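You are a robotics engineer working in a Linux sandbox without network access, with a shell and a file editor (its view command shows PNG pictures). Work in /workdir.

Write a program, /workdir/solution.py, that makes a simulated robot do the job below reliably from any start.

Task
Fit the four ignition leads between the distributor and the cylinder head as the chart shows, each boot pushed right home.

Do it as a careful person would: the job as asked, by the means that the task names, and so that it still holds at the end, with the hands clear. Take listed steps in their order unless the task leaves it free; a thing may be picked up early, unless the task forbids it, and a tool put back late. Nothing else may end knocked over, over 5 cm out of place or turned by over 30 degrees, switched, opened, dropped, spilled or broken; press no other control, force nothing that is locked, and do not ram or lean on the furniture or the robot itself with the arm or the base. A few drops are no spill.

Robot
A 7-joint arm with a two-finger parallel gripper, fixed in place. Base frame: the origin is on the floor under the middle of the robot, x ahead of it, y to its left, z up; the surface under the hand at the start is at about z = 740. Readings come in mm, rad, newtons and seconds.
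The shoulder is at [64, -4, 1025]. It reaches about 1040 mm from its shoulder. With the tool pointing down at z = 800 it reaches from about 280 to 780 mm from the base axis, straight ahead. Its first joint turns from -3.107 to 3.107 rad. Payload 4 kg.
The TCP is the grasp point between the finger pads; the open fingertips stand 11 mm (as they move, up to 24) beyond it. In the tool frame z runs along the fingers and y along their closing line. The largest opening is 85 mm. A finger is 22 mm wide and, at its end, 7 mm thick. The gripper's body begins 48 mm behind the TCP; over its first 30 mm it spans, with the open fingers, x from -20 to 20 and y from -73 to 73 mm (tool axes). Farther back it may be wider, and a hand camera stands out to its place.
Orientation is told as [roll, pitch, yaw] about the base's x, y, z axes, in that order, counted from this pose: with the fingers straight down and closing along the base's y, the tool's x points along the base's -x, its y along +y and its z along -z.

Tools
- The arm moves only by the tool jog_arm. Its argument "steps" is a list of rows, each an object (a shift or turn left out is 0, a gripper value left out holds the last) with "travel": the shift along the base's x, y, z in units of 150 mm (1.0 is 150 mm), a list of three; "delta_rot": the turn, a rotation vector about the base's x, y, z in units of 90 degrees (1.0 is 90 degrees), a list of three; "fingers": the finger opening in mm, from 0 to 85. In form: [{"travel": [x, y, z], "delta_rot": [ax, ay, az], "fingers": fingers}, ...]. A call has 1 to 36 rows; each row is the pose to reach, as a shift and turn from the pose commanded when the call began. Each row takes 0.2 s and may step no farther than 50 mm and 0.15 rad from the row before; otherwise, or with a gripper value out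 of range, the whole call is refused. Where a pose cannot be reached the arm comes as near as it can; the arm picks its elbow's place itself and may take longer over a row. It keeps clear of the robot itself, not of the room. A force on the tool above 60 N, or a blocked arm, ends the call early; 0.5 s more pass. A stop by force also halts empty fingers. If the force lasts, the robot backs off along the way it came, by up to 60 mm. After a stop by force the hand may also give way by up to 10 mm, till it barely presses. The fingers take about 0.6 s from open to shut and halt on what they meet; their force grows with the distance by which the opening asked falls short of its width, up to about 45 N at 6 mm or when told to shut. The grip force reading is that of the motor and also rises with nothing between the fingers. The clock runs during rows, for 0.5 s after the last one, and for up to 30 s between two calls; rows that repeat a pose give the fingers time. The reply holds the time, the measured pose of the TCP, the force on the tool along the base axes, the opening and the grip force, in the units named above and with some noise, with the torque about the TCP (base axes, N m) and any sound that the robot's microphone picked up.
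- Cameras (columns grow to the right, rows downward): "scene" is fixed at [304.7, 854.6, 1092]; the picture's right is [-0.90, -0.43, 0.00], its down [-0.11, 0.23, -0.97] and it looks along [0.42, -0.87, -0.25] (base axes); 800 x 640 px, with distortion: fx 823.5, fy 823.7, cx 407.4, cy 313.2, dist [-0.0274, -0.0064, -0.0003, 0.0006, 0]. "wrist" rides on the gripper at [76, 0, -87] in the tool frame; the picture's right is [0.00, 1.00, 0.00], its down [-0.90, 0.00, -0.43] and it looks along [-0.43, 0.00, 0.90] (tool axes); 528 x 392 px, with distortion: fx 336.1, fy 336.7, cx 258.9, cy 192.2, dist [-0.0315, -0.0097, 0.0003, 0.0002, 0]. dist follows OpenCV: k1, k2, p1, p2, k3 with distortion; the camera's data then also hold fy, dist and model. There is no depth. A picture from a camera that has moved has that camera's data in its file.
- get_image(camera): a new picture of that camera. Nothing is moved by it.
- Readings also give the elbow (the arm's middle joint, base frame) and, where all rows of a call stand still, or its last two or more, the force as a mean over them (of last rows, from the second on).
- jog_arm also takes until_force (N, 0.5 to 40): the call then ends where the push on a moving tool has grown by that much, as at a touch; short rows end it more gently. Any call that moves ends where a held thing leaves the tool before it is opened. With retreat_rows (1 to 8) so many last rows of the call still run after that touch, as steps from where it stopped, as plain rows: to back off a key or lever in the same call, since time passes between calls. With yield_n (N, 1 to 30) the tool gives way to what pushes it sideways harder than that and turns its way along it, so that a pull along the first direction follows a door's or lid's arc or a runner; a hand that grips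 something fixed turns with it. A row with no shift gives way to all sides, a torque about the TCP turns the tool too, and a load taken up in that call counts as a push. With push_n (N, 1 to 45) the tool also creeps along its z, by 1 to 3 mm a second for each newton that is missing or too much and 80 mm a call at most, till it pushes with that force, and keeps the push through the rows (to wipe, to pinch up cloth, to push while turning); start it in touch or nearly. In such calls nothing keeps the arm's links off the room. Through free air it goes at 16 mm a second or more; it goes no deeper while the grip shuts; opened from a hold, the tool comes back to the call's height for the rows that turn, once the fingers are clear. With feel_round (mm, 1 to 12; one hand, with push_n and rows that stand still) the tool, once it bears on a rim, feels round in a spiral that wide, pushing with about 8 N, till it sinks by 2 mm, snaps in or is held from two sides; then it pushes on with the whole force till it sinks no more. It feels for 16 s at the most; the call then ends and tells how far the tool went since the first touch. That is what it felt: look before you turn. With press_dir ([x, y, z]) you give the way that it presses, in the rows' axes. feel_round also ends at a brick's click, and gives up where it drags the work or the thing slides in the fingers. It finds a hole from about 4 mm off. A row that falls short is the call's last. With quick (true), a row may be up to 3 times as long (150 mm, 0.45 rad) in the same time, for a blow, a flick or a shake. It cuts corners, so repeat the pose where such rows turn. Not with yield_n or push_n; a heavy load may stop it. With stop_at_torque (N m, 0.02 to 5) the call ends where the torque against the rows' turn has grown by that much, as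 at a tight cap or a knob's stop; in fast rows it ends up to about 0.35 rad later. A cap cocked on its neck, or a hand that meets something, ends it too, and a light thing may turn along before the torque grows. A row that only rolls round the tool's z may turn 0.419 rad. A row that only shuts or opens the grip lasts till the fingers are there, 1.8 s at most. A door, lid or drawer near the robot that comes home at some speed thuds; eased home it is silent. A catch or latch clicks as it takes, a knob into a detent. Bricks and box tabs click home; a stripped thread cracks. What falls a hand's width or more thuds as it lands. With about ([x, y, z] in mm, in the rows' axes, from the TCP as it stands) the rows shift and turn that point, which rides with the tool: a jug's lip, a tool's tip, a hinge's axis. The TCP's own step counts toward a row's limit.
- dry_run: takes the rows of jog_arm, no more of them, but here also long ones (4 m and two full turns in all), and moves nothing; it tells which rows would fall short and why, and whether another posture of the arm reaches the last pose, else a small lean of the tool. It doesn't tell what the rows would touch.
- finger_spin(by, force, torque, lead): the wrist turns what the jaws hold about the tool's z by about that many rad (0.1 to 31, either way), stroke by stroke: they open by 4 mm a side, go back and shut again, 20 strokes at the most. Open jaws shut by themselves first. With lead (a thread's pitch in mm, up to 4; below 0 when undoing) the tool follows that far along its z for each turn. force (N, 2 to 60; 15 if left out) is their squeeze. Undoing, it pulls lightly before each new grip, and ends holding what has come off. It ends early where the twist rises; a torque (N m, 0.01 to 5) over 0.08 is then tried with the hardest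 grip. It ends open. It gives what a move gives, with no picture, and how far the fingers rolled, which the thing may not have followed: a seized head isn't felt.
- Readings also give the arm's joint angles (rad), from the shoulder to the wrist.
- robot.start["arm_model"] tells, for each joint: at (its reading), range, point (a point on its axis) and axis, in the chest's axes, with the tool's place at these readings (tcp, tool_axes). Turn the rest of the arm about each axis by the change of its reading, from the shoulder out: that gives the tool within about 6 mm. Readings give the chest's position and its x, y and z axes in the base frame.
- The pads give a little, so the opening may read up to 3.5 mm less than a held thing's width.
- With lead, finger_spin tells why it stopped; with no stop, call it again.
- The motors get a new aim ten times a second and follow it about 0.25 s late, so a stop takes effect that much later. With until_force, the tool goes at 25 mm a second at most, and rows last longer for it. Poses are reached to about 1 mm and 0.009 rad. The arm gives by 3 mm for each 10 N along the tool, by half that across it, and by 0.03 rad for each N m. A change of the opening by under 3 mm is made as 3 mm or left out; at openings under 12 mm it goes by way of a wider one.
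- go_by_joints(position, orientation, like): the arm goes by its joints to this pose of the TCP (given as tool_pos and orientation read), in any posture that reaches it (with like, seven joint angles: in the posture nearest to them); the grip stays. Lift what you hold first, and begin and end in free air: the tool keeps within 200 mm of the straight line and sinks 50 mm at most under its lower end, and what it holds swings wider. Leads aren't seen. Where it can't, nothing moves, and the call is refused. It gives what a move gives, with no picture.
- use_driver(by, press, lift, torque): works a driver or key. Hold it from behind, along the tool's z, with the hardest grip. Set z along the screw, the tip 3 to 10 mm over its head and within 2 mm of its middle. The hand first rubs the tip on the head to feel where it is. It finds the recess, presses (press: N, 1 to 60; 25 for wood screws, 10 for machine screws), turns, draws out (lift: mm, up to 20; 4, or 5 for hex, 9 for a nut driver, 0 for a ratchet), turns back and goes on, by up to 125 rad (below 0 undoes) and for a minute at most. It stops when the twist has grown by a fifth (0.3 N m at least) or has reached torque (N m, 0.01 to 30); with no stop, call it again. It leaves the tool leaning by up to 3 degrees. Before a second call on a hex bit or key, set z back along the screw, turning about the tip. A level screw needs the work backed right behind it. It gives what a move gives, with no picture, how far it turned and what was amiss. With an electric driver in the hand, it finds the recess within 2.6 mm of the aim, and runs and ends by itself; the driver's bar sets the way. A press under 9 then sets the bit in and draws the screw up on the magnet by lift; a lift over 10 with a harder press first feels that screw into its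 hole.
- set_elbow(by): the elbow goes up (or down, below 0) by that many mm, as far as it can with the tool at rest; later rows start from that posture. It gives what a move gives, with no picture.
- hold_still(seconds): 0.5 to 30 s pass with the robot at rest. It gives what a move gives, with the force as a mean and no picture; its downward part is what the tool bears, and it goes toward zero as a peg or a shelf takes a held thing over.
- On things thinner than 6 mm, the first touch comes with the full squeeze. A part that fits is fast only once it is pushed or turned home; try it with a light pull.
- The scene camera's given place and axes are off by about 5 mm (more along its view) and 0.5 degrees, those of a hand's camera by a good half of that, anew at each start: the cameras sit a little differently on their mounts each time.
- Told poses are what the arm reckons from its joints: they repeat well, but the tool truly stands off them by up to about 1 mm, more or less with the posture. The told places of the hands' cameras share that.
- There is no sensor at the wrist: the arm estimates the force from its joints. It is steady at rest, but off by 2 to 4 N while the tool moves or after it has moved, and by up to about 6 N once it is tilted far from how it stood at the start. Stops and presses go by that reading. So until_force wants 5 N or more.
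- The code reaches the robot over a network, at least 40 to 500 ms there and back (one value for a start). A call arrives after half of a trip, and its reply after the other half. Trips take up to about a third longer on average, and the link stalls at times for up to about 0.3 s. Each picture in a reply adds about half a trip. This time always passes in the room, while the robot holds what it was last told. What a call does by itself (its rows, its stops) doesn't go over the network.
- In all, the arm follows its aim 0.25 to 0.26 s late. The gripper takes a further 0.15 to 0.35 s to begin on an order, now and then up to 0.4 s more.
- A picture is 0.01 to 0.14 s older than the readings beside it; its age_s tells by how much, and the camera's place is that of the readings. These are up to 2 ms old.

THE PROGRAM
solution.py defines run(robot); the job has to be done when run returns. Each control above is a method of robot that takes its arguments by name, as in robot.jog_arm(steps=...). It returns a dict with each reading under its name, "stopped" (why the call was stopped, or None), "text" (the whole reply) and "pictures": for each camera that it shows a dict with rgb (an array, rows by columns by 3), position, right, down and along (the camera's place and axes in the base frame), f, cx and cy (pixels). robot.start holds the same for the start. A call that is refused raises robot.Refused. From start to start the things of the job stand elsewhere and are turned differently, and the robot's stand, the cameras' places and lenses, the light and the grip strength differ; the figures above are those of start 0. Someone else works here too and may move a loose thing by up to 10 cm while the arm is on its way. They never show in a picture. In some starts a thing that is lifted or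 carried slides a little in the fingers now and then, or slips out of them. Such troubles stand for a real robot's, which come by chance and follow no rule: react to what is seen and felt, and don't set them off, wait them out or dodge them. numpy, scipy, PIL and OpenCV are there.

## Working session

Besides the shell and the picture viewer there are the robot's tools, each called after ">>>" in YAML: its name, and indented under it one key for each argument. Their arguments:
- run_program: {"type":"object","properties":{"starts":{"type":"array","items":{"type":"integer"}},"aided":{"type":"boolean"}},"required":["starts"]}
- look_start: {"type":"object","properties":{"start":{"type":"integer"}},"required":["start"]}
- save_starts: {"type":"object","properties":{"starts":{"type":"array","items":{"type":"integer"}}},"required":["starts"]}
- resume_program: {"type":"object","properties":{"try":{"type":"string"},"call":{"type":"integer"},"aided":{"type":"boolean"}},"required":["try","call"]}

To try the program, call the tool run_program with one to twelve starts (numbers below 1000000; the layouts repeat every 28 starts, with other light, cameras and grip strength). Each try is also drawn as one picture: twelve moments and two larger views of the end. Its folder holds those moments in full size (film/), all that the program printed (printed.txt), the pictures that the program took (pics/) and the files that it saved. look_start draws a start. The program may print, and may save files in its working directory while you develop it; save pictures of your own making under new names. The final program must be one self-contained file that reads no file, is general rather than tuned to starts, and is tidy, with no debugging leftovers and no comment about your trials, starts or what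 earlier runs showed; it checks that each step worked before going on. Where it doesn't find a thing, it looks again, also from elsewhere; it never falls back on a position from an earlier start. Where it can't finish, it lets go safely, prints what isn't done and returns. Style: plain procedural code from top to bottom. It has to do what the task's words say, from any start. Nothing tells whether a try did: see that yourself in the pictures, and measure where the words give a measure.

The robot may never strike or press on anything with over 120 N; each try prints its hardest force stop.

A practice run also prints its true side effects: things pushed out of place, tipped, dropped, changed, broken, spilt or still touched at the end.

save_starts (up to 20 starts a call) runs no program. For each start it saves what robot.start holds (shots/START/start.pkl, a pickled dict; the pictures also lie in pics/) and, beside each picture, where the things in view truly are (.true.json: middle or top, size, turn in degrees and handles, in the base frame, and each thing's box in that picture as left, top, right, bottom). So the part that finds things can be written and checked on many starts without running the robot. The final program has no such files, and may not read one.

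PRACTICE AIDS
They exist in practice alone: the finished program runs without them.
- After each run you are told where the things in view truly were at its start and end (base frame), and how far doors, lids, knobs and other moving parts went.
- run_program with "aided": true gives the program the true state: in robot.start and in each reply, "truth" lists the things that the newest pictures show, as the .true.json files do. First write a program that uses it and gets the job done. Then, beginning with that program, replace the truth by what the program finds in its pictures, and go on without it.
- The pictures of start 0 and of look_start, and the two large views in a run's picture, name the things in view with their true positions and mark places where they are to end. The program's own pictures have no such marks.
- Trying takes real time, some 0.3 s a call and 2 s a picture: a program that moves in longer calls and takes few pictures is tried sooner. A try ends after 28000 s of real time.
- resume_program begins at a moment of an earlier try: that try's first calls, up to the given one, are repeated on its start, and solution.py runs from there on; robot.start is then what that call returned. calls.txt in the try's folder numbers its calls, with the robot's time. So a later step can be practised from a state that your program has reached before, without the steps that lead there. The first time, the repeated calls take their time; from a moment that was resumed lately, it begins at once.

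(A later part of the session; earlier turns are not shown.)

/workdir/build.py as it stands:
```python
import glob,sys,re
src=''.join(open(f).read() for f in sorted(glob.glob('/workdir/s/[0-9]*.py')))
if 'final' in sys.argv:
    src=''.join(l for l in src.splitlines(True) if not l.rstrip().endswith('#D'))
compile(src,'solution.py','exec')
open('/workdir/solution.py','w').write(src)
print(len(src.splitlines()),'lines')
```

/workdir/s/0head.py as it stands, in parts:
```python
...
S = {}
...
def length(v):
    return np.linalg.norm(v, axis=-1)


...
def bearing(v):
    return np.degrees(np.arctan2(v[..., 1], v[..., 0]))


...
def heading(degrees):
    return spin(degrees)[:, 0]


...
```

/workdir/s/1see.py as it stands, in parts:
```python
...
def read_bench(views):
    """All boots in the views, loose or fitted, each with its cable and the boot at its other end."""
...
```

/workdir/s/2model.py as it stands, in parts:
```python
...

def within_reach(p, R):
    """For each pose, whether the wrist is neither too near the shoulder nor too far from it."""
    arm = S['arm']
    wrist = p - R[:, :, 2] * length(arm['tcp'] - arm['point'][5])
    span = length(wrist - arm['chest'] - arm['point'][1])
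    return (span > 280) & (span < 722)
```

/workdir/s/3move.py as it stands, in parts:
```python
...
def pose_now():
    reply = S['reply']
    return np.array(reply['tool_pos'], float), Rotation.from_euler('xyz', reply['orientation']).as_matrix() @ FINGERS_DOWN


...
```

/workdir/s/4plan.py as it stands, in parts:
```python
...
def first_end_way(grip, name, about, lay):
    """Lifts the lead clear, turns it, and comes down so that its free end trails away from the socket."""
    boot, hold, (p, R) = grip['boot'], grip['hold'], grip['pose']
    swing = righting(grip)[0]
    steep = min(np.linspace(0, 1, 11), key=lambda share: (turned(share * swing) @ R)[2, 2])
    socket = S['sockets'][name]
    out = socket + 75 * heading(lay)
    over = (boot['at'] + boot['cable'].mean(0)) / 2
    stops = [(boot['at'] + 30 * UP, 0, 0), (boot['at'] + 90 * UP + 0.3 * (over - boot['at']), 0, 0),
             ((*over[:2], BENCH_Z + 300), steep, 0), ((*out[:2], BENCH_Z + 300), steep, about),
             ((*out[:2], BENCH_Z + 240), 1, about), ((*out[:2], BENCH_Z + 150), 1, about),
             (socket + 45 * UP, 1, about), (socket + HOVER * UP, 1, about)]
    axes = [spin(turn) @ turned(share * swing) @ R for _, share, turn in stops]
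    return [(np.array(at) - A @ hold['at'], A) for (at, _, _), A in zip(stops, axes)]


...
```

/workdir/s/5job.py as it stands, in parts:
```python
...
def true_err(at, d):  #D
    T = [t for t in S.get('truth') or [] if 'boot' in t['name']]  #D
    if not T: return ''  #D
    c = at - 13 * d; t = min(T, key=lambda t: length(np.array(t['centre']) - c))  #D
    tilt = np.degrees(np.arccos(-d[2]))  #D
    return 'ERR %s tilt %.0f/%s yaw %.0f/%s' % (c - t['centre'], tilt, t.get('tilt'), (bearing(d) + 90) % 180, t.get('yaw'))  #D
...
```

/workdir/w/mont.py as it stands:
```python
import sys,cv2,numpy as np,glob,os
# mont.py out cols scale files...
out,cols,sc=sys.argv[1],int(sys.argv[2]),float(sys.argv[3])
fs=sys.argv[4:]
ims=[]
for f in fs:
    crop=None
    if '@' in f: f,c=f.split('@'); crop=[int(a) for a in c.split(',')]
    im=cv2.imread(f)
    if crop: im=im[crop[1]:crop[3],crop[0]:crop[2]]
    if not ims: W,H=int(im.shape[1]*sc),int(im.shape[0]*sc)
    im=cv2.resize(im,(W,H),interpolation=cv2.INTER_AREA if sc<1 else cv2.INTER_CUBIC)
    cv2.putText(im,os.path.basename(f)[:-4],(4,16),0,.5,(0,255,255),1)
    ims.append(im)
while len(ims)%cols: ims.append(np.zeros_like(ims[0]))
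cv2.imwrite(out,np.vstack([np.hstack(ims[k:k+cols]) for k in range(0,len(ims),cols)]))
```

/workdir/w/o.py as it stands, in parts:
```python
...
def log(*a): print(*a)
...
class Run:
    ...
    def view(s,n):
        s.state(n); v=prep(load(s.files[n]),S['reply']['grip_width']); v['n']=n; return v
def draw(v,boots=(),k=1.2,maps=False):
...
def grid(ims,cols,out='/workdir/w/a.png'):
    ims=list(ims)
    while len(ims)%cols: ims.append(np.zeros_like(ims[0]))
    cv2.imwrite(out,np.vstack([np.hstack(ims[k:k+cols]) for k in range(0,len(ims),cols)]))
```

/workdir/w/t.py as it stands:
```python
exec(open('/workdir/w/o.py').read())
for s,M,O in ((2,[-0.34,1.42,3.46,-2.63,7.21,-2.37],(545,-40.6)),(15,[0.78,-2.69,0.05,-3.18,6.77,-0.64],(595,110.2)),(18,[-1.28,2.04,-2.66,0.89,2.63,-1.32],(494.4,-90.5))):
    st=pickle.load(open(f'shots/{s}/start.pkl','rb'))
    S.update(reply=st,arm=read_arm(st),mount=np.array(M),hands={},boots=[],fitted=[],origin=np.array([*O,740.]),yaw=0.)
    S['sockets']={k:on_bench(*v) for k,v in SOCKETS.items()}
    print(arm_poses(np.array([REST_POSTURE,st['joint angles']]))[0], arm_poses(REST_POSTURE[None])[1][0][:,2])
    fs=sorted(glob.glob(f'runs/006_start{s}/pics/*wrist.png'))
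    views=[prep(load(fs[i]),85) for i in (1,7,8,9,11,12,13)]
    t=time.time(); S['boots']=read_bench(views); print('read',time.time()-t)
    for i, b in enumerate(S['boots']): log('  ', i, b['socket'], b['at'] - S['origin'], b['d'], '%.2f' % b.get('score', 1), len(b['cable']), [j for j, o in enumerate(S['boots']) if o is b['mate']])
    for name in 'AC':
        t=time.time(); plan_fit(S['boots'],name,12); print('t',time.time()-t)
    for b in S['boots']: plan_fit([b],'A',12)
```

```bash
cd /workdir && wc -l s/*.py && python3 - <<'E'
import re
def sub(f,a,b):
    s=open(f).read(); assert s.count(a)==1,(f,a,s.count(a)); open(f,'w').write(s.replace(a,b))
sub('s/2model.py','''def within_reach(p, R):
    """For each pose, whether the wrist is neither too near the shoulder nor too far from it."""
    arm = S['arm']
    wrist = p - R[:, :, 2] * length(arm['tcp'] - arm['point'][5])
    span = length(wrist - arm['chest'] - arm['point'][1])
    return (span > 280) & (span < 722)
''','''def wrist_from_shoulder(p, R):
    arm = S['arm']
    return p - R[..., 2] * length(arm['tcp'] - arm['point'][5]) - arm['chest'] - arm['point'][1]


def within_reach(p, R):
    """For each pose, whether the wrist is neither too near the shoulder nor too far from it."""
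    span = length(wrist_from_shoulder(p, R))
    return (span > 280) & (span < 722)


def drawn_in(p, R):
    """The pose, shifted toward the robot at its own height if it would stretch the arm."""
    wrist = wrist_from_shoulder(p, R)
    excess = length(wrist[:2]) - np.sqrt(670 ** 2 - wrist[2] ** 2)
    return p - max(excess, 0) * heading(bearing(wrist)), R
''')
sub('s/4plan.py','''    return [(np.array(at) - A @ hold['at'], A) for (at, _, _), A in zip(stops, axes)]
''','''    way = [(np.array(at) - A @ hold['at'], A) for (at, _, _), A in zip(stops, axes)]
    return way[:2] + [drawn_in(*pose) for pose in way[2:5]] + way[5:]
''')
E
cat > sub.py <<'E'
def sub(f,a,b):
    f='/workdir/s/'+f; s=open(f).read(); assert s.count(a)==1,(f,a,s.count(a)); open(f,'w').write(s.replace(a,b))
def redef(f,name,new):
    """replace a whole top-level function"""
    import re
    f='/workdir/s/'+f; s=open(f).read()
    m=re.search(r'^def %s\(.*?(?=^\n\n(def |# ---)|\Z)'%name,s,re.S|re.M); assert m,name
    end=m.end(); body=s[m.start():end]
    tail='\n\n' if end==len(s) and body.endswith('\n\n\n') else ''
    if not new.strip(): s=s[:m.start()]+s[end:].lstrip('\n')
    else: s=s[:m.start()]+new.strip('\n')+'\n'+tail+s[end:]
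    open(f,'w').write(s)
E
python3 w/t.py | cut -c1-200 | head -20
```

```text
  120 s/0head.py
  329 s/1see.py
  177 s/2model.py
  129 s/3move.py
  209 s/4plan.py
  227 s/5job.py
 1191 total
[[ 475.35    1.18 1306.92]
 [ 440.75  131.55 1095.49]] [ 0.6  0.  -0.8]
read 2.190735101699829
   0 None [ -43.58 -320.54    8.76] [-0.94 -0.33 -0.04] 0.97 51 [1]
   1 None [ 230.08 -228.09    8.17] [ 0.95  0.32 -0.05] 0.94 51 [0]
   2 None [-33.37 150.94   7.76] [-0.93 -0.36 -0.05] 0.93 50 [4]
   3 None [ 234.25 -116.92    8.04] [ 0.97  0.22 -0.03] 0.93 51 [6]
   4 None [236.14 254.47   6.9 ] [ 0.93  0.36 -0.08] 0.92 50 [2]
   5 None [242.88 165.76   5.89] [ 0.98 -0.16 -0.08] 0.92 53 [2]
   6 None [ -46.66 -179.71    7.89] [-0.97 -0.22 -0.08] 0.90 51 [3]
plan A 1086 9 ('kind (35, False, 6.3) w 28 grip 0.40 static 0.64 carry 0.00 strain 0.26 about 131 swing 65 lean 150', array([ 775.08, -268.69,  748.17]), array([-1.01,  1.09, -0.63,  1.37, -0.68,  0.4
t 1.7215349674224854
plan C 1226 7 ('kind (25, False, 6.3) w 28 grip 0.50 static 0.54 carry 0.00 strain 0.19 about 11 swing -65 lean 30', array([ 775.08, -268.69,  748.17]), array([-0.86,  1.06, -0.21,  1.45, -1.53,  0.75
t 1.4678847789764404
plan A 96 4 ('kind (75, True, 6.3) w 28 grip 0.90 static 4.47 carry 0.00 strain 0.05 about 71 swing 65 lean 270', array([ 501.42, -361.14,  748.76]), array([-0.38,  0.94,  0.41,  1.08, -0.15,  1.3 ,  
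plan A 324 8 ('kind (35, False, 6.3) w 28 grip 0.40 static 0.64 carry 0.00 strain 0.26 about 131 swing 65 lean 150', array([ 775.08, -268.69,  748.17]), array([-1.01,  1.09, -0.63,  1.37, -0.68,  0.41
plan A 90 8 ('kind (65, False, 6.3) w 28 grip 1.00 static 1.44 carry 0.00 strain 0.10 about -66 swing 65 lean 135', array([511.63, 110.34, 747.76]), array([-0.12,  1.14, -1.02,  1.11,  0.77,  1.69,  2
plan A 82 6 ('kind (75, True, 6.3) w 28 grip 0.90 static 1.43 carry 0.00 strain 0.28 about 122 swing 65 lean 135', array([ 779.25, -157.52,  748.04]), array([-0.44,  1.05, -0.45,  0.89, -2.81, -1.06, 
plan A 312 4 ('kind (25, False, 6.3) w 28 grip 0.50 static 0.61 carry 0.00 strain 1.08 about -51 swing 65 lean 330', array([781.14, 213.87, 746.9 ]), array([ 0.1 ,  0.91, -0.19,  1.9 ,  0.08, -0.7 ,  
plan A 86 2 ('kind (55, False, 6.3) w 28 grip 0.70 static 4.28 carry 0.00 strain 0.06 about -81 swing 65 lean 270', array([787.88, 125.16, 745.89]), array([ 0.14,  0.86, -0.26,  1.39,  0.84,  0.56, -1
```

```bash
cd /workdir && python3 build.py
```

```text
1202 lines
```

>>> run_program:
  starts: [1,2,15]
  aided: true

```text
start 1: the program ran to its end; ended at 181 s after 96 calls; force stops 0; side effects: none; picture: runs/008_start1/film.png
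truly, at the start (base frame, mm): ignition lead middle [643.0, 136.0, 749.0]; ignition lead boot middle [507.0, 155.0, 748.0], turned 71.0 degrees; ignition lead boot middle [759.0, 71.0, 748.0], turned 70.0 degrees; ignition lead middle [640.0, 313.0, 744.0]; ignition lead boot middle [508.0, 337.0, 747.0], turned 69.0 degrees; ignition lead boot middle [755.0, 243.0, 747.0], turned 69.0 degrees; ignition lead middle [618.0, -241.0, 744.0]; ignition lead boot middle [488.0, -205.0, 747.0], turned 85.0 degrees; ignition lead boot middle [751.0, -227.0, 747.0], turned 85.0 degrees; ignition lead middle [638.0, -365.0, 744.0]; ignition lead boot middle [507.0, -396.0, 747.0], turned 114.0 degrees; ignition lead boot middle [749.0, -290.0, 747.0], turned 114.0 degrees
truly, at the end (base frame, mm): ignition lead middle [643.0, 136.0, 749.0]; ignition lead boot middle [507.0, 155.0, 748.0], turned 71.0 degrees; ignition lead boot middle [759.0, 71.0, 748.0], turned 70.0 degrees; ignition lead middle [640.0, 313.0, 744.0]; ignition lead boot middle [508.0, 337.0, 747.0], turned 69.0 degrees; ignition lead boot middle [755.0, 243.0, 747.0], turned 69.0 degrees; ignition lead middle [618.0, -241.0, 744.0]; ignition lead boot middle [488.0, -205.0, 747.0], turned 85.0 degrees; ignition lead boot middle [751.0, -227.0, 747.0], turned 85.0 degrees; ignition lead middle [654.0, 39.0, 833.0]; ignition lead boot middle [758.0, 95.0, 765.0], turned -68.0 degrees; ignition lead boot middle [574.0, -13.0, 809.0], turned 172.0 degrees
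Not done: socket 1 has no lead.

start 2: the program ran to its end; ended at 191 s after 94 calls; force stops 0; side effects: none; picture: runs/008_start2/film.png
truly, at the start (base frame, mm): ignition lead middle [647.0, 172.0, 747.0]; ignition lead boot middle [513.0, 170.0, 748.0], turned 72.0 degrees; ignition lead boot middle [775.0, 127.0, 747.0], turned 80.0 degrees; ignition lead middle [637.0, 185.0, 744.0]; ignition lead boot middle [523.0, 116.0, 747.0], turned 111.0 degrees; ignition lead boot middle [770.0, 210.0, 747.0], turned 111.0 degrees; ignition lead middle [650.0, -214.0, 744.0]; ignition lead boot middle [510.0, -217.0, 747.0], turned 102.0 degrees; ignition lead boot middle [768.0, -160.0, 747.0], turned 103.0 degrees; ignition lead middle [647.0, -338.0, 744.0]; ignition lead boot middle [513.0, -357.0, 747.0], turned 108.0 degrees; ignition lead boot middle [764.0, -273.0, 747.0], turned 108.0 degrees
truly, at the end (base frame, mm): ignition lead middle [647.0, 172.0, 747.0]; ignition lead boot middle [513.0, 170.0, 748.0], turned 72.0 degrees; ignition lead boot middle [775.0, 127.0, 747.0], turned 80.0 degrees; ignition lead middle [637.0, 185.0, 744.0]; ignition lead boot middle [523.0, 116.0, 747.0], turned 111.0 degrees; ignition lead boot middle [770.0, 210.0, 747.0], turned 111.0 degrees; ignition lead middle [650.0, -214.0, 744.0]; ignition lead boot middle [510.0, -217.0, 747.0], turned 102.0 degrees; ignition lead boot middle [768.0, -160.0, 747.0], turned 103.0 degrees; ignition lead middle [648.0, 46.0, 833.0]; ignition lead boot middle [744.0, 115.0, 765.0], turned -55.0 degrees; ignition lead boot middle [573.0, -13.0, 809.0], turned 173.0 degrees
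Not done: socket 1 has no lead.

start 15: the program ran to its end; ended at 263 s after 127 calls; force stops 0; side effects: none; picture: runs/008_start15/film.png
truly, at the start (base frame, mm): ignition lead middle [714.0, 238.0, 753.0]; ignition lead boot middle [579.0, 273.0, 747.0], turned 65.0 degrees; ignition lead boot middle [819.0, 162.0, 747.0], turned 64.0 degrees; ignition lead middle [686.0, 282.0, 744.0]; ignition lead boot middle [570.0, 216.0, 747.0], turned 109.0 degrees; ignition lead boot middle [819.0, 303.0, 747.0], turned 109.0 degrees; ignition lead middle [695.0, -40.0, 749.0]; ignition lead boot middle [557.0, -41.0, 748.0], turned 101.0 degrees; ignition lead boot middle [816.0, 11.0, 748.0], turned 99.0 degrees; ignition lead middle [645.0, -216.0, 744.0]; ignition lead boot middle [524.0, -158.0, 747.0], turned 75.0 degrees; ignition lead boot middle [779.0, -227.0, 747.0], turned 75.0 degrees
truly, at the end (base frame, mm): ignition lead middle [714.0, 238.0, 753.0]; ignition lead boot middle [579.0, 273.0, 747.0], turned 65.0 degrees; ignition lead boot middle [819.0, 162.0, 747.0], turned 64.0 degrees; ignition lead middle [686.0, 282.0, 744.0]; ignition lead boot middle [570.0, 216.0, 747.0], turned 109.0 degrees; ignition lead boot middle [819.0, 303.0, 747.0], turned 109.0 degrees; ignition lead middle [695.0, -40.0, 749.0]; ignition lead boot middle [557.0, -41.0, 748.0], turned 101.0 degrees; ignition lead boot middle [816.0, 11.0, 748.0], turned 99.0 degrees; ignition lead middle [705.0, 186.0, 833.0]; ignition lead boot middle [814.0, 235.0, 765.0], turned -73.0 degrees; ignition lead boot middle [623.0, 137.0, 809.0], turned 172.0 degrees
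Not done: socket 1 has no lead.
```

```bash
cd /workdir; cut -c1-230 runs/008_start2/log.txt; python3 w/mont.py w/a.png 3 0.75 runs/008_start{1,2,15}/pics/0[1-9]*_scene.png
```

```text
  2    7.8 engine 0.8614219 [547. -38. 740.] 0.0 [-0.05  0.12 -0.06  1.78  0.02  0.8  -0.01]
  2    7.8    no view [ 517.  -38. 1000.] [607. -38. 800.]
  4   17.0    routes [12.16  0.  ]
  9   27.7    routes [14.39  0.  ]
 14   42.8 calib [ 0.09  1.71  3.91 -1.03  5.88 -0.09 -1.93 -2.44 -0.19  0.03  0.03 -0.01  0.06] 32 32
 14   42.8 ===== A
 28   69.5 survey [5, 6, 7, 8, 9, 10, 11] 3.7s
 28   69.5    0 None [-44.69 212.21   7.14] [-0.98  0.18 -0.08] 0.94 50 [4] ERR [ 0.12 -0.62  0.19] tilt 85/87 yaw 79/72.0
 28   69.5    1 None [ -47.13 -180.12    8.05] [-0.98 -0.22  0.01] 0.94 51 [6] ERR [ 0.62 -0.74  0.91] tilt 91/90 yaw 103/102.0
 28   69.5    2 None [ -44.47 -320.52   11.45] [-0.95 -0.3   0.1 ] 0.91 51 [7] ERR [-0.09 -0.    3.18] tilt 96/90 yaw 108/108.0
 28   69.5    3 None [-33.87 151.19   7.33] [-0.93 -0.36 -0.02] 0.88 53 [4] ERR [ 0.32 -0.57  0.62] tilt 89/90 yaw 111/111.0
 28   69.5    4 None [241.96 165.25   6.26] [ 0.99 -0.16 -0.07] 0.85 53 [3] ERR [-0.78 -0.17  0.14] tilt 86/90 yaw 81/80.0
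 28   69.5    5 None [235.5  253.9    6.17] [ 0.93  0.36 -0.09] 0.82 49 [3] ERR [-1.5  -1.25  0.32] tilt 85/90 yaw 111/111.0
 28   69.5    6 None [ 235.98 -117.49    7.99] [0.98 0.22 0.  ] 0.81 51 [1] ERR [ 0.36 -0.76  0.95] tilt 90/90 yaw 103/103.0
 28   69.5    7 None [ 230.06 -229.83    4.36] [ 0.95  0.29 -0.14] 0.69 51 [2] ERR [-1.16 -1.09 -0.79] tilt 82/90 yaw 107/108.0
 28   69.5 plan A 1198 8 ('kind (35, False, 6.3) w 28 grip 0.40 static 0.64 carry 0.00 strain 0.21 about 133 swing 65 lean 150', array([ 775.13, -270.27,  744.36]), array([-0.91,  1.03, -0.51,  1.34, -0.6 ,  0.44,  1.54]))
 28   69.5 planned in 2.2
 29   79.5    gbj off [-0.05  0.83  0.31  1.65  0.24  0.08  1.51] [-0.04  0.83  0.32  1.65  0.11  0.08  1.63] None
 30   79.5    routes [49.06  0.  ]
 35   87.2 measure [12, 13] q 0.84 [0.89 0.93 2.64] [0.   0.02 0.13] 0.64 [ 776.02 -269.35  746.99] [ 0.95  0.31 -0.02] ERR [-0.33 -0.41  0.2 ] tilt 89/90 yaw 108/108.0
 35   87.2 plan A 288 5 ('kind (45, False, 6.3) w 28 grip 0.40 static 0.64 carry 0.00 strain 0.18 about 132 swing 65 lean 150', array([ 776.02, -269.35,  746.99]), array([-1.07,  1.19, -0.97,  1.29,  0.46,  0.48,  0.74]))
 39   95.8 pre 14 [-0.4  -0.12 -0.14] [-0.    0.   -0.01] [0.97] ERR [-0.72 -0.55  0.14] tilt 89/90 yaw 108/108.0
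 39   95.8    match 0.98
 41   99.7 at True [ 0.03 -1.13 -1.  ] [ 2.5 -0.1  1.1]
 42  101.1 shut 14.8 44.7 [-0.07 -1.23 -0.6 ] [ 2.4 -0.8  2. ]
 43  101.1 hand 15 [-0.22  0.2  -0.12] [-0.  0.  0.] 14.8 ERR [-0.36 -0.62  0.14] tilt 89/90 yaw 108/108.0
 46  117.8 hand 16 [-0.41  0.5  -0.23] [-0.01  0.    0.01] 14.8 ERR [ 0.1   0.14 -0.28] tilt 0/2 yaw 97/172.0
 50  122.1    push [-0. -0. -3.] [-0.2 -1.   0.5] sh [-0.13 -0.4  14.33]
 51  123.4    push [-0. -0. -3.] [ 0.8 -1.4  1.8] sh [ 0.32 -0.63 12.06]
 52  124.5    push [-0. -0. -3.] [ 1.5 -1.7  5.2] sh [ 0.48 -0.45 11.65]
 53  125.7    push [ 0.3  -0.34 -3.  ] [-0.9 -2.1  8.4] sh [ 0.91 -0.41  9.59]
 54  126.9    push [-0.03 -0.59 -3.  ] [-1.4 -1.9  9.1] sh [ 0.59 -0.42  6.65]
 55  128.1    push [-0.29 -0.68 -3.  ] [-2.9 -1.2 13.7] sh [ 0.6  -0.72  5.84]
 56  129.3    push [-0.73 -0.58 -3.  ] [-2.1 -0.6 16.5] sh [ 0.48 -0.69  5.54]
 57  130.4    push [-0.78 -0.41 -3.  ] [-2.8  0.3 20.2] sh [ 0.73 -0.56  5.31]
 58  131.7    push [-0.95 -0.14 -3.  ] [-2.3  0.7 24. ] sh [ 0.64 -0.54  4.64]
 59  132.8    push [-0.94  0.07 -3.  ] [-0.7  1.3 24. ] sh [ 0.59 -0.55  2.6 ]
 60  133.9    jog: None snap [ 0.   1.9 26. ]
 60  133.9    push [-0.61  0.29 -3.  ] [-1.   0.6 25.9] sh [ 0.56 -0.41  0.13]
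 66  141.1 press A home [2.8 0.5 1.6]
 71  149.5 seated 17 [0.71 0.71 0.92] ERR [0.05 0.57 0.21] tilt 0/1 yaw 90/173.0
 72  149.5 ===== 1
 84  171.8 survey [18, 19, 20, 21, 22] 1.5s
 84  171.8    0 A [27.98 28.02 56.21] [-0. -0. -1.] 1.00 53 [] ERR [0.05 0.57 0.21] tilt 0/1 yaw 90/173.0
 84  171.8    1 None [ -47.21 -180.44    6.01] [-0.97 -0.25 -0.08] 0.95 51 [6] ERR [ 0.41 -0.66  0.05] tilt 85/90 yaw 104/102.0
 84  171.8    2 None [236.95 254.62   6.35] [ 0.93  0.36 -0.04] 0.91 47 [3] ERR [-0.09 -0.52 -0.12] tilt 88/90 yaw 111/111.0
 84  171.8    3 None [-44.14 212.41   6.17] [-0.98  0.18 -0.11] 0.91 50 [5] ERR [ 0.64 -0.41 -0.44] tilt 84/86 yaw 79/72.0
 84  171.8    4 None [-33.32 151.43   6.97] [-0.93 -0.37 -0.06] 0.85 53 [5] ERR [ 0.79 -0.19  0.8 ] tilt 86/90 yaw 112/111.0
 84  171.8    5 None [242.04 165.5    5.57] [ 0.98 -0.15 -0.09] 0.64 50 [3] ERR [-0.69  0.01 -0.26] tilt 85/90 yaw 81/80.0
 84  171.8    6 None [ 235.3  -117.56    8.01] [ 0.98  0.21 -0.01] 0.55 51 [1] ERR [-0.33 -0.79  1.2 ] tilt 89/90 yaw 102/103.0
 84  171.8 plan 1 0 0 None
 84  171.8 planned in 0.0
 94  190.6 survey [23, 24, 25, 26, 27] 2.1s
 94  190.6    0 A [27.98 28.02 56.21] [-0. -0. -1.] 1.00 52 [] ERR [0.05 0.57 0.21] tilt 0/1 yaw 90/173.0
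 94  190.6    1 None [-44.59 212.42   7.26] [-0.98  0.18 -0.02] 0.98 50 [5] ERR [ 0.25 -0.41 -0.45] tilt 89/86 yaw 79/72.0
 94  190.6    2 None [ -47.21 -178.88   11.34] [-0.97 -0.15  0.2 ] 0.95 51 [6] ERR [ 0.43 -0.33  1.7 ] tilt 102/90 yaw 99/102.0
 94  190.6    3 None [237.43 254.72   6.01] [ 0.93  0.36 -0.04] 0.92 47 [1] ERR [ 0.38 -0.39 -0.5 ] tilt 88/90 yaw 111/111.0
 94  190.6    4 None [-33.33 151.29   6.59] [-0.93 -0.37 -0.06] 0.85 53 [5] ERR [ 0.8  -0.37  0.43] tilt 86/90 yaw 112/111.0
 94  190.6    5 None [242.11 165.34   5.35] [ 0.98 -0.15 -0.1 ] 0.62 50 [1] ERR [-0.62 -0.13 -0.39] tilt 84/90 yaw 81/80.0
 94  190.6    6 None [ 234.6  -118.8     5.48] [ 0.97  0.16 -0.16] 0.48 51 [2] ERR [-1.   -1.33  0.53] tilt 81/90 yaw 99/103.0
 94  190.6 plan 1 0 0 None
 94  190.6 planned in 0.0
```

View /workdir/w/a.png

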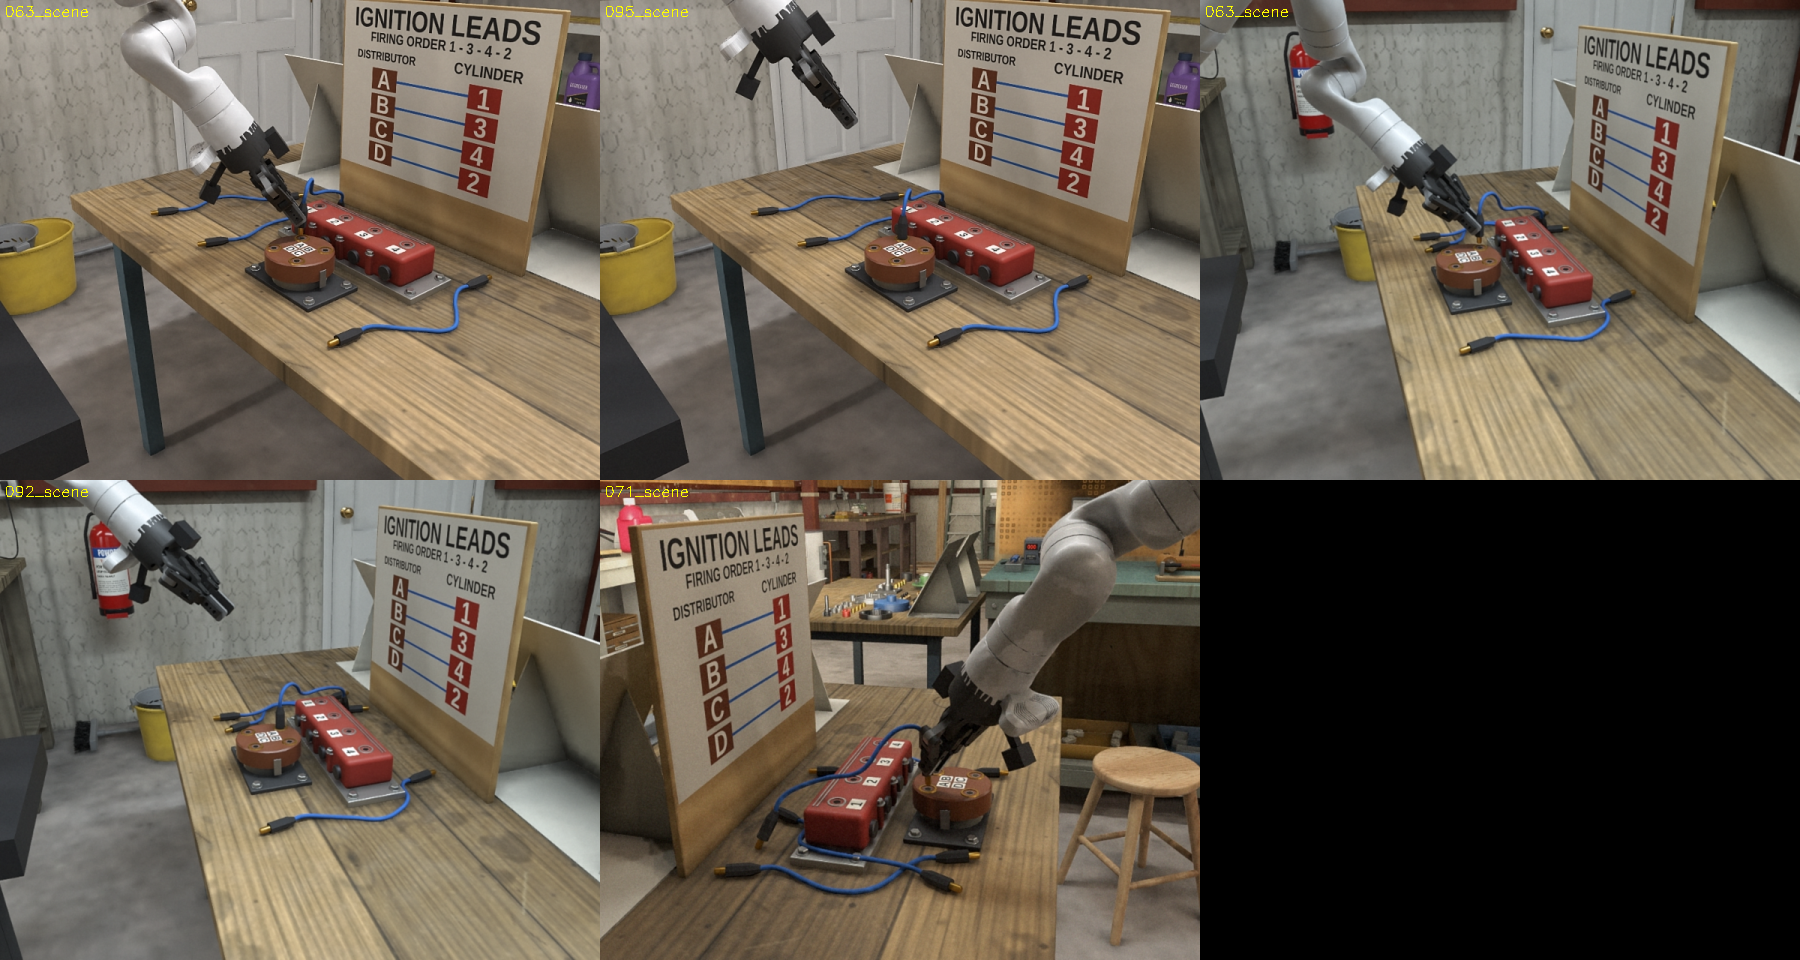

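```bash
cd /workdir && cat > w/sv.py <<'E'
exec(open('/workdir/w/o.py').read())
r=Run(sys.argv[1]); ns=range(int(sys.argv[2]),int(sys.argv[3])+1)
views=[r.view(n) for n in ns]
t=time.time(); S['boots']=B=read_bench(views); print('t',time.time()-t)
for i, b in enumerate(B): log('  ', i, b['socket'], b['at'] - S['origin'], b['d'], '%.2f' % b.get('score', 1), len(b['cable']), [j for j, o in enumerate(B) if o is b['mate']], true_err(b['at'],b['d']))
grid([draw(v,B if 'raw' not in sys.argv else (),1.15 if len(views)<7 else .9,maps='maps' in sys.argv) for v in views],3 if len(views)<7 else 4)
E
python3 w/sv.py 008_start2 18 22; cut -c1-200 runs/008_start15/log.txt | grep -v push | tail -42
```

```text
t 1.5917246341705322
   0 A [27.98 28.02 56.21] [-0. -0. -1.] 1.00 53 [] ERR [0.05 0.57 0.21] tilt 0/1 yaw 90/173.0
   1 None [ -47.21 -180.44    6.01] [-0.97 -0.25 -0.08] 0.95 51 [6] ERR [ 0.41 -0.66  0.05] tilt 85/90 yaw 104/102.0
   2 None [236.95 254.62   6.35] [ 0.93  0.36 -0.04] 0.91 47 [3] ERR [-0.09 -0.52 -0.12] tilt 88/90 yaw 111/111.0
   3 None [-44.14 212.41   6.17] [-0.98  0.18 -0.11] 0.91 50 [5] ERR [ 0.64 -0.41 -0.44] tilt 84/86 yaw 79/72.0
   4 None [-33.32 151.43   6.97] [-0.93 -0.37 -0.06] 0.85 53 [5] ERR [ 0.79 -0.19  0.8 ] tilt 86/90 yaw 112/111.0
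   5 None [242.04 165.5    5.57] [ 0.98 -0.15 -0.09] 0.64 50 [3] ERR [-0.69  0.01 -0.26] tilt 85/90 yaw 81/80.0
   6 None [ 235.3  -117.56    8.01] [ 0.98  0.21 -0.01] 0.55 51 [1] ERR [-0.33 -0.79  1.2 ] tilt 89/90 yaw 102/103.0
 26   66.7    5 None [234.78  46.22   7.84] [ 0.9  -0.43 -0.01] 0.72 49 [0] ERR [-1.01  0.1   0.97] tilt 89/90 yaw 65/64.0
 26   66.7    6 None [ 193.98 -340.32    5.35] [ 0.95 -0.29 -0.15] 0.71 51 [1] ERR [-2.35  0.79  0.26] tilt 82/90 yaw 73/75.0
 26   66.7    7 None [232.91 -97.24   7.53] [ 0.98  0.19 -0.06] 0.58 51 [3] ERR [-0.87 -0.32  0.31] tilt 87/89 yaw 101/99.0
 26   66.7 plan A 956 27 ('kind (45, False, 6.3) w 28 grip 0.40 static 0.70 carry 0.00 strain 0.33 about -178 swing 75 lean 165', array([ 788.95, -229.97,  745.35]), array([-0.84,  1.16, -1.13,  1.45,
 26   66.7 planned in 3.6
 29   82.6    routes [0.6 0. ]
 34   90.1 measure [13, 14] q 0.85 [ 2.18 -0.12  2.63] [0.02 0.02 0.13] 0.84 [ 791.13 -230.09  747.98] [ 0.96 -0.27 -0.01] ERR [-0.38  0.44  1.16] tilt 89/90 yaw 74/75.0
 34   90.1 plan A 300 31 ('kind (35, False, 6.3) w 28 grip 0.40 static 0.70 carry 0.00 strain 0.72 about 165 swing 65 lean 150', array([ 791.13, -230.09,  747.98]), array([ 0.35,  1.24,  1.2 ,  1.82, 
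 35   95.8    routes [106.57  97.51  21.05  53.1    1.24]
 43  119.2 pre 15 [-0.01  0.25 -0.52] [ 0.    0.01 -0.02] [0.81] ERR [-0.41  0.6   0.92] tilt 88/90 yaw 75/75.0
 43  119.2    match 0.94
 45  123.0 at True [ 0.31 -0.24  0.83] [ 1.  -0.3  0.9]
 46  124.6 shut 14.8 44.2 [ 0.21 -0.24  0.53] [ 1.  -0.3  0.9]
 47  124.6 hand 16 [ 0.05 -0.67  0.02] [-0. -0.  0.] 14.8 ERR [-0.51  0.24  0.92] tilt 88/90 yaw 74/75.0
 51  143.4 hand 17 [-0.52  0.01 -0.33] [-0.01  0.    0.01] 14.8 ERR [ 0.01 -0.44  0.15] tilt 1/7 yaw 66/172.0
 63  160.0 press A rim [2.8 0.3 1.5]
 64  161.5    short [-2.3  -0.36 -1.83] [-0.  0.  0.] [ 1.1   0.86  0.93  1.81 -0.4   0.39  2.45]
 75  176.2 press A rim [ 2.1 -0.1  2.2]
 93  200.5    jog: None snap [ 0.  -0.7 41.1]
100  210.2 press A home [3.  1.7 2.2]
102  213.9    short [-2.67 -1.96 -1.03] [-0.    0.02 -0.01] [ 1.14  0.87  0.92  1.86 -0.39  0.36  2.41]
105  218.6 seated 18 [-0.21 -0.42  0.05] ERR [0.09 1.22 0.83] tilt 0/1 yaw 90/172.0
106  218.6 ===== 1
117  240.7 survey [19, 20, 21, 22, 23] 2.7s
117  240.7    0 A [28.12 27.88 56.83] [-0. -0. -1.] 1.00 53 [] ERR [0.09 1.22 0.83] tilt 0/1 yaw 90/172.0
117  240.7    1 None [-26.76 168.44   7.76] [-0.91  0.41 -0.03] 0.95 50 [6] ERR [1.03 0.39 1.18] tilt 88/90 yaw 65/65.0
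117  240.7    2 None [235.97 196.82   6.53] [ 0.94  0.33 -0.07] 0.91 50 [3] ERR [-0.3  -0.12  0.51] tilt 86/90 yaw 109/109.0
117  240.7    3 None [-37.56 102.34   8.01] [-0.95 -0.32 -0.01] 0.87 50 [2] ERR [-0.26  0.81  1.13] tilt 89/90 yaw 109/109.0
117  240.7    4 None [ -50.22 -152.25    7.24] [-0.97 -0.21 -0.13] 0.82 36 [] ERR [0.34 1.84 0.98] tilt 82/90 yaw 102/101.0
117  240.7    5 None [232.74 -96.73   9.6 ] [ 0.98  0.18 -0.09] 0.55 6 [] ERR [-1.03  0.28  2.71] tilt 85/89 yaw 100/99.0
117  240.7    6 None [233.78  46.87   6.93] [ 0.91 -0.41 -0.09] 0.49 50 [1] ERR [-2.06  0.53  1.12] tilt 85/90 yaw 66/64.0
117  240.7 plan 1 0 0 None
117  240.7 planned in 0.0
127  262.4 survey [24, 25, 26, 27, 28] 1.6s
127  262.4    0 A [28.12 27.88 56.83] [-0. -0. -1.] 1.00 52 [] ERR [0.09 1.22 0.83] tilt 0/1 yaw 90/172.0
127  262.4    1 None [-28.06 168.17   7.61] [-0.91  0.41  0.01] 0.97 50 [5] ERR [-0.25  0.14  0.5 ] tilt 90/90 yaw 66/65.0
127  262.4    2 None [235.41 196.74   6.64] [ 0.94  0.34 -0.06] 0.85 50 [3] ERR [-0.82 -0.36  0.42] tilt 87/90 yaw 110/109.0
127  262.4    3 None [-37.69 102.21   9.07] [-0.95 -0.32 -0.  ] 0.84 50 [2] ERR [-0.4   0.69  2.1 ] tilt 90/90 yaw 109/109.0
127  262.4    4 None [231.2  -96.24  12.48] [ 0.98  0.19 -0.03] 0.57 55 [] ERR [-2.59  0.67  4.89] tilt 88/89 yaw 101/99.0
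127  262.4    5 None [233.22  46.76   8.06] [ 0.91 -0.42 -0.07] 0.51 50 [1] ERR [-2.6   0.51  2.01] tilt 86/90 yaw 65/64.0
127  262.4 plan 1 0 0 None
127  262.4 planned in 0.0
```

View /workdir/w/a.png

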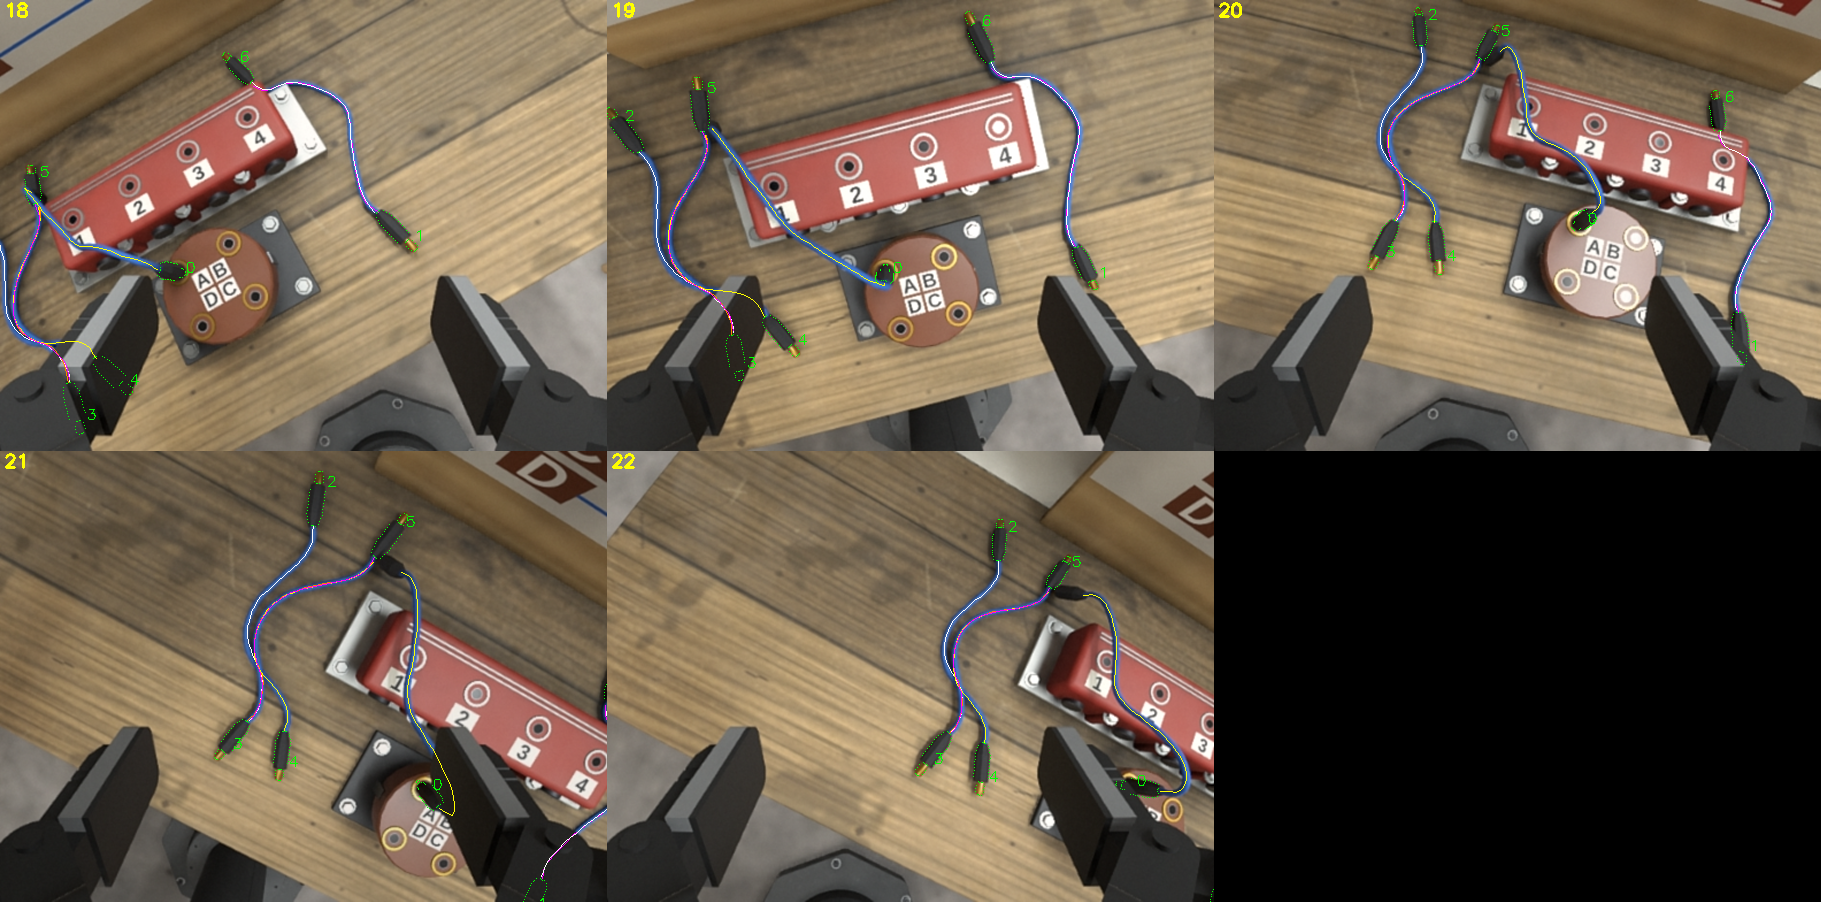

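```bash
cd /workdir && cat > w/t.py <<'E'
exec(open('/workdir/w/o.py').read())
ims=[]
for run,ns in (('008_start15',(16,17)),('008_start2',(15,16)),('008_start1',(15,16))):
    r=Run(run)
    for n in ns:
        v=r.view(n); ims.append(cv2.resize(v['rgb'][150:370,225:295,::-1],None,fx=4,fy=4,interpolation=cv2.INTER_CUBIC))
        p,R=pose_now()
        T=[t for t in S['truth'] if 'boot' in t['name']]; t=min(T,key=lambda t:length(np.array(t['centre'])-p))
        tails=[np.array(c) for u in S['truth'] if u['name']=='ignition lead' for c in u['corners']]
        k=min(tails,key=lambda c:length(c-p))
        print(run,n,(np.array(t['centre'])-p)@R,(k-p)@R,t)
grid(ims,6)
E
python3 w/t.py; grep -A58 "hand 17" runs/008_start15/log.txt | cut -c1-120
```

```text
008_start15 16 [-5.18  0.09 24.14] [-19.9   -0.06   3.93] {'name': 'ignition lead boot', 'centre': [779.0, -227.0, 747.0], 'size': [16.0, 16.0, 54.0], 'yaw': 75.0, 'tilt': 90, 'foot_top_z': [737.0, 758.0]}
008_start15 17 [-4.49  0.38 23.13] [-21.04  -0.3    4.19] {'name': 'ignition lead boot', 'centre': [624.0, 139.0, 831.0], 'size': [16.0, 16.0, 54.0], 'yaw': 172.0, 'tilt': 7, 'foot_top_z': [803.0, 859.0]}
008_start2 15 [-1.38 -0.48 23.96] [-19.7   -0.37   6.51] {'name': 'ignition lead boot', 'centre': [764.0, -274.0, 747.0], 'size': [16.0, 16.0, 54.0], 'yaw': 108.0, 'tilt': 90, 'foot_top_z': [737.0, 758.0]}
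008_start2 16 [-1.86 -0.17 23.27] [-24.5   -2.54   0.67] {'name': 'ignition lead boot', 'centre': [573.0, -12.0, 832.0], 'size': [16.0, 16.0, 54.0], 'yaw': 172.0, 'tilt': 2, 'foot_top_z': [804.0, 859.0]}
008_start1 15 [-4.05  0.15 23.43] [-19.1   -0.05   3.37] {'name': 'ignition lead boot', 'centre': [749.0, -290.0, 747.0], 'size': [16.0, 16.0, 54.0], 'yaw': 114.0, 'tilt': 90, 'foot_top_z': [737.0, 758.0]}
008_start1 16 [-4.34  0.02 22.98] [-19.72  -0.41   3.23] {'name': 'ignition lead boot', 'centre': [573.0, -12.0, 830.0], 'size': [16.0, 16.0, 54.0], 'yaw': 172.0, 'tilt': 5, 'foot_top_z': [802.0, 858.0]}
 51  143.4 hand 17 [-0.52  0.01 -0.33] [-0.01  0.    0.01] 14.8 ERR [ 0.01 -0.44  0.15] tilt 1/7 yaw 66/172.0
 55  149.4    push [-0. -0. -3.] [0.4 0.2 0.3] sh [-0.49 -0.27 14.43]
 56  150.8    push [-0. -0. -3.] [0.2 0.5 3.3] sh [-0.52 -0.37 13.06]
 57  152.1    push [ 0.04  0.1  -3.  ] [-1.6 -0.1  8.6] sh [-0.42 -0.42 13.08]
 58  153.4    push [-0.3   0.03 -3.  ] [-3.6 -0.5 14. ] sh [-0.15 -0.52 13.01]
 59  154.8    push [-0.87 -0.09 -3.  ] [-1.8 -1.6 17.7] sh [ 0.49 -0.72 12.83]
 60  156.1    push [-0.8  -0.36 -3.  ] [-2.2 -2.1 22.1] sh [ 1.58 -0.98 12.52]
 63  160.0 press A rim [2.8 0.3 1.5]
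 64  161.5    short [-2.3  -0.36 -1.83] [-0.  0.  0.] [ 1.1   0.86  0.93  1.81 -0.4   0.39  2.45]
 67  165.5    push [-0. -0. -3.] [0.4 0.2 0.6] sh [-1.53  1.2  15.26]
 68  166.8    push [-0. -0. -3.] [0.4 0.7 2.4] sh [-1.35  1.62 13.2 ]
 69  168.1    push [ 0.08  0.14 -3.  ] [-1.5  0.1  8.4] sh [-1.15  1.56 13.16]
 70  169.4    push [-0.26  0.09 -3.  ] [-2.1 -0.4 13.1] sh [-0.92  1.5  13.12]
 71  170.7    push [-0.55 -0.04 -3.  ] [-3.1 -1.7 18.6] sh [-0.48  1.44 13.1 ]
 72  172.0    push [-0.9  -0.36 -3.  ] [-1.6 -2.  22.8] sh [ 0.11  1.28 13.19]
 75  176.2 press A rim [ 2.1 -0.1  2.2]
 79  182.1    push [-0. -0. -3.] [ 0.3  0.4 -0.5] sh [ 2.69 -1.36 14.61]
 80  183.3    push [-0. -0. -3.] [0.5 0.  0.3] sh [ 2.89 -1.36 12.21]
 81  184.7    push [-0. -0. -3.] [-1.1 -0.3  5.7] sh [ 2.93 -1.35 12.13]
 82  186.0    push [-0.22 -0.06 -3.  ] [ 2.3 -1.5  5.8] sh [ 3.47 -2.75  9.73]
 83  187.3    push [ 0.35 -0.33 -3.  ] [ 0.  -1.2  9.1] sh [ 3.99 -2.52  8.43]
 84  188.6    push [ 0.17 -0.41 -3.  ] [-1.6 -0.3 12.6] sh [ 3.96 -2.62  7.97]
 85  189.9    push [-0.23 -0.26 -3.  ] [-3.9 -0.5 18.2] sh [ 3.66 -2.52  7.82]
 86  191.3    push [-0.9  -0.23 -3.  ] [-3.9 -0.7 21. ] sh [ 3.63 -2.52  7.51]
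 87  192.6    push [-1.23 -0.26 -3.  ] [-4.4 -0.7 25.8] sh [ 3.64 -2.57  7.03]
 88  193.9    push [-1.49 -0.27 -3.  ] [-4.5 -0.9 30.6] sh [ 3.53 -2.54  6.66]
 89  195.2    push [-1.65 -0.31 -3.  ] [-4.  -0.3 33.9] sh [ 3.24 -2.22  6.07]
 90  196.5    push [-1.62 -0.22 -3.  ] [-3.9  0.6 37.5] sh [ 2.69 -1.84  5.32]
 91  197.8    push [-1.59  0.01 -3.  ] [-3.5  0.4 40.8] sh [ 2.09 -1.65  4.08]
 92  199.1    push [-1.5   0.09 -3.  ] [-2.9 -1.1 43.1] sh [ 1.69 -1.5   2.66]
 93  200.5    jog: None snap [ 0.  -0.7 41.1]
 93  200.5    push [-1.33 -0.18 -3.  ] [-0.5 -0.4 39.2] sh [ 0.9  -1.16 -2.38]
100  210.2 press A home [3.  1.7 2.2]
102  213.9    short [-2.67 -1.96 -1.03] [-0.    0.02 -0.01] [ 1.14  0.87  0.92  1.86 -0.39  0.36  2.41]
105  218.6 seated 18 [-0.21 -0.42  0.05] ERR [0.09 1.22 0.83] tilt 0/1 yaw 90/172.0
106  218.6 ===== 1
117  240.7 survey [19, 20, 21, 22, 23] 2.7s
117  240.7    0 A [28.12 27.88 56.83] [-0. -0. -1.] 1.00 53 [] ERR [0.09 1.22 0.83] tilt 0/1 yaw 90/172.0
117  240.7    1 None [-26.76 168.44   7.76] [-0.91  0.41 -0.03] 0.95 50 [6] ERR [1.03 0.39 1.18] tilt 88/90 yaw 65/65.0
117  240.7    2 None [235.97 196.82   6.53] [ 0.94  0.33 -0.07] 0.91 50 [3] ERR [-0.3  -0.12  0.51] tilt 86/90 yaw 109/1
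117  240.7    3 None [-37.56 102.34   8.01] [-0.95 -0.32 -0.01] 0.87 50 [2] ERR [-0.26  0.81  1.13] tilt 89/90 yaw 109/1
117  240.7    4 None [ -50.22 -152.25    7.24] [-0.97 -0.21 -0.13] 0.82 36 [] ERR [0.34 1.84 0.98] tilt 82/90 yaw 102/10
117  240.7    5 None [232.74 -96.73   9.6 ] [ 0.98  0.18 -0.09] 0.55 6 [] ERR [-1.03  0.28  2.71] tilt 85/89 yaw 100/99.
117  240.7    6 None [233.78  46.87   6.93] [ 0.91 -0.41 -0.09] 0.49 50 [1] ERR [-2.06  0.53  1.12] tilt 85/90 yaw 66/64
117  240.7 plan 1 0 0 None
117  240.7 planned in 0.0
127  262.4 survey [24, 25, 26, 27, 28] 1.6s
127  262.4    0 A [28.12 27.88 56.83] [-0. -0. -1.] 1.00 52 [] ERR [0.09 1.22 0.83] tilt 0/1 yaw 90/172.0
127  262.4    1 None [-28.06 168.17   7.61] [-0.91  0.41  0.01] 0.97 50 [5] ERR [-0.25  0.14  0.5 ] tilt 90/90 yaw 66/65
127  262.4    2 None [235.41 196.74   6.64] [ 0.94  0.34 -0.06] 0.85 50 [3] ERR [-0.82 -0.36  0.42] tilt 87/90 yaw 110/1
127  262.4    3 None [-37.69 102.21   9.07] [-0.95 -0.32 -0.  ] 0.84 50 [2] ERR [-0.4   0.69  2.1 ] tilt 90/90 yaw 109/1
127  262.4    4 None [231.2  -96.24  12.48] [ 0.98  0.19 -0.03] 0.57 55 [] ERR [-2.59  0.67  4.89] tilt 88/89 yaw 101/99
127  262.4    5 None [233.22  46.76   8.06] [ 0.91 -0.42 -0.07] 0.51 50 [1] ERR [-2.6   0.51  2.01] tilt 86/90 yaw 65/64
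127  262.4 plan 1 0 0 None
127  262.4 planned in 0.0
```

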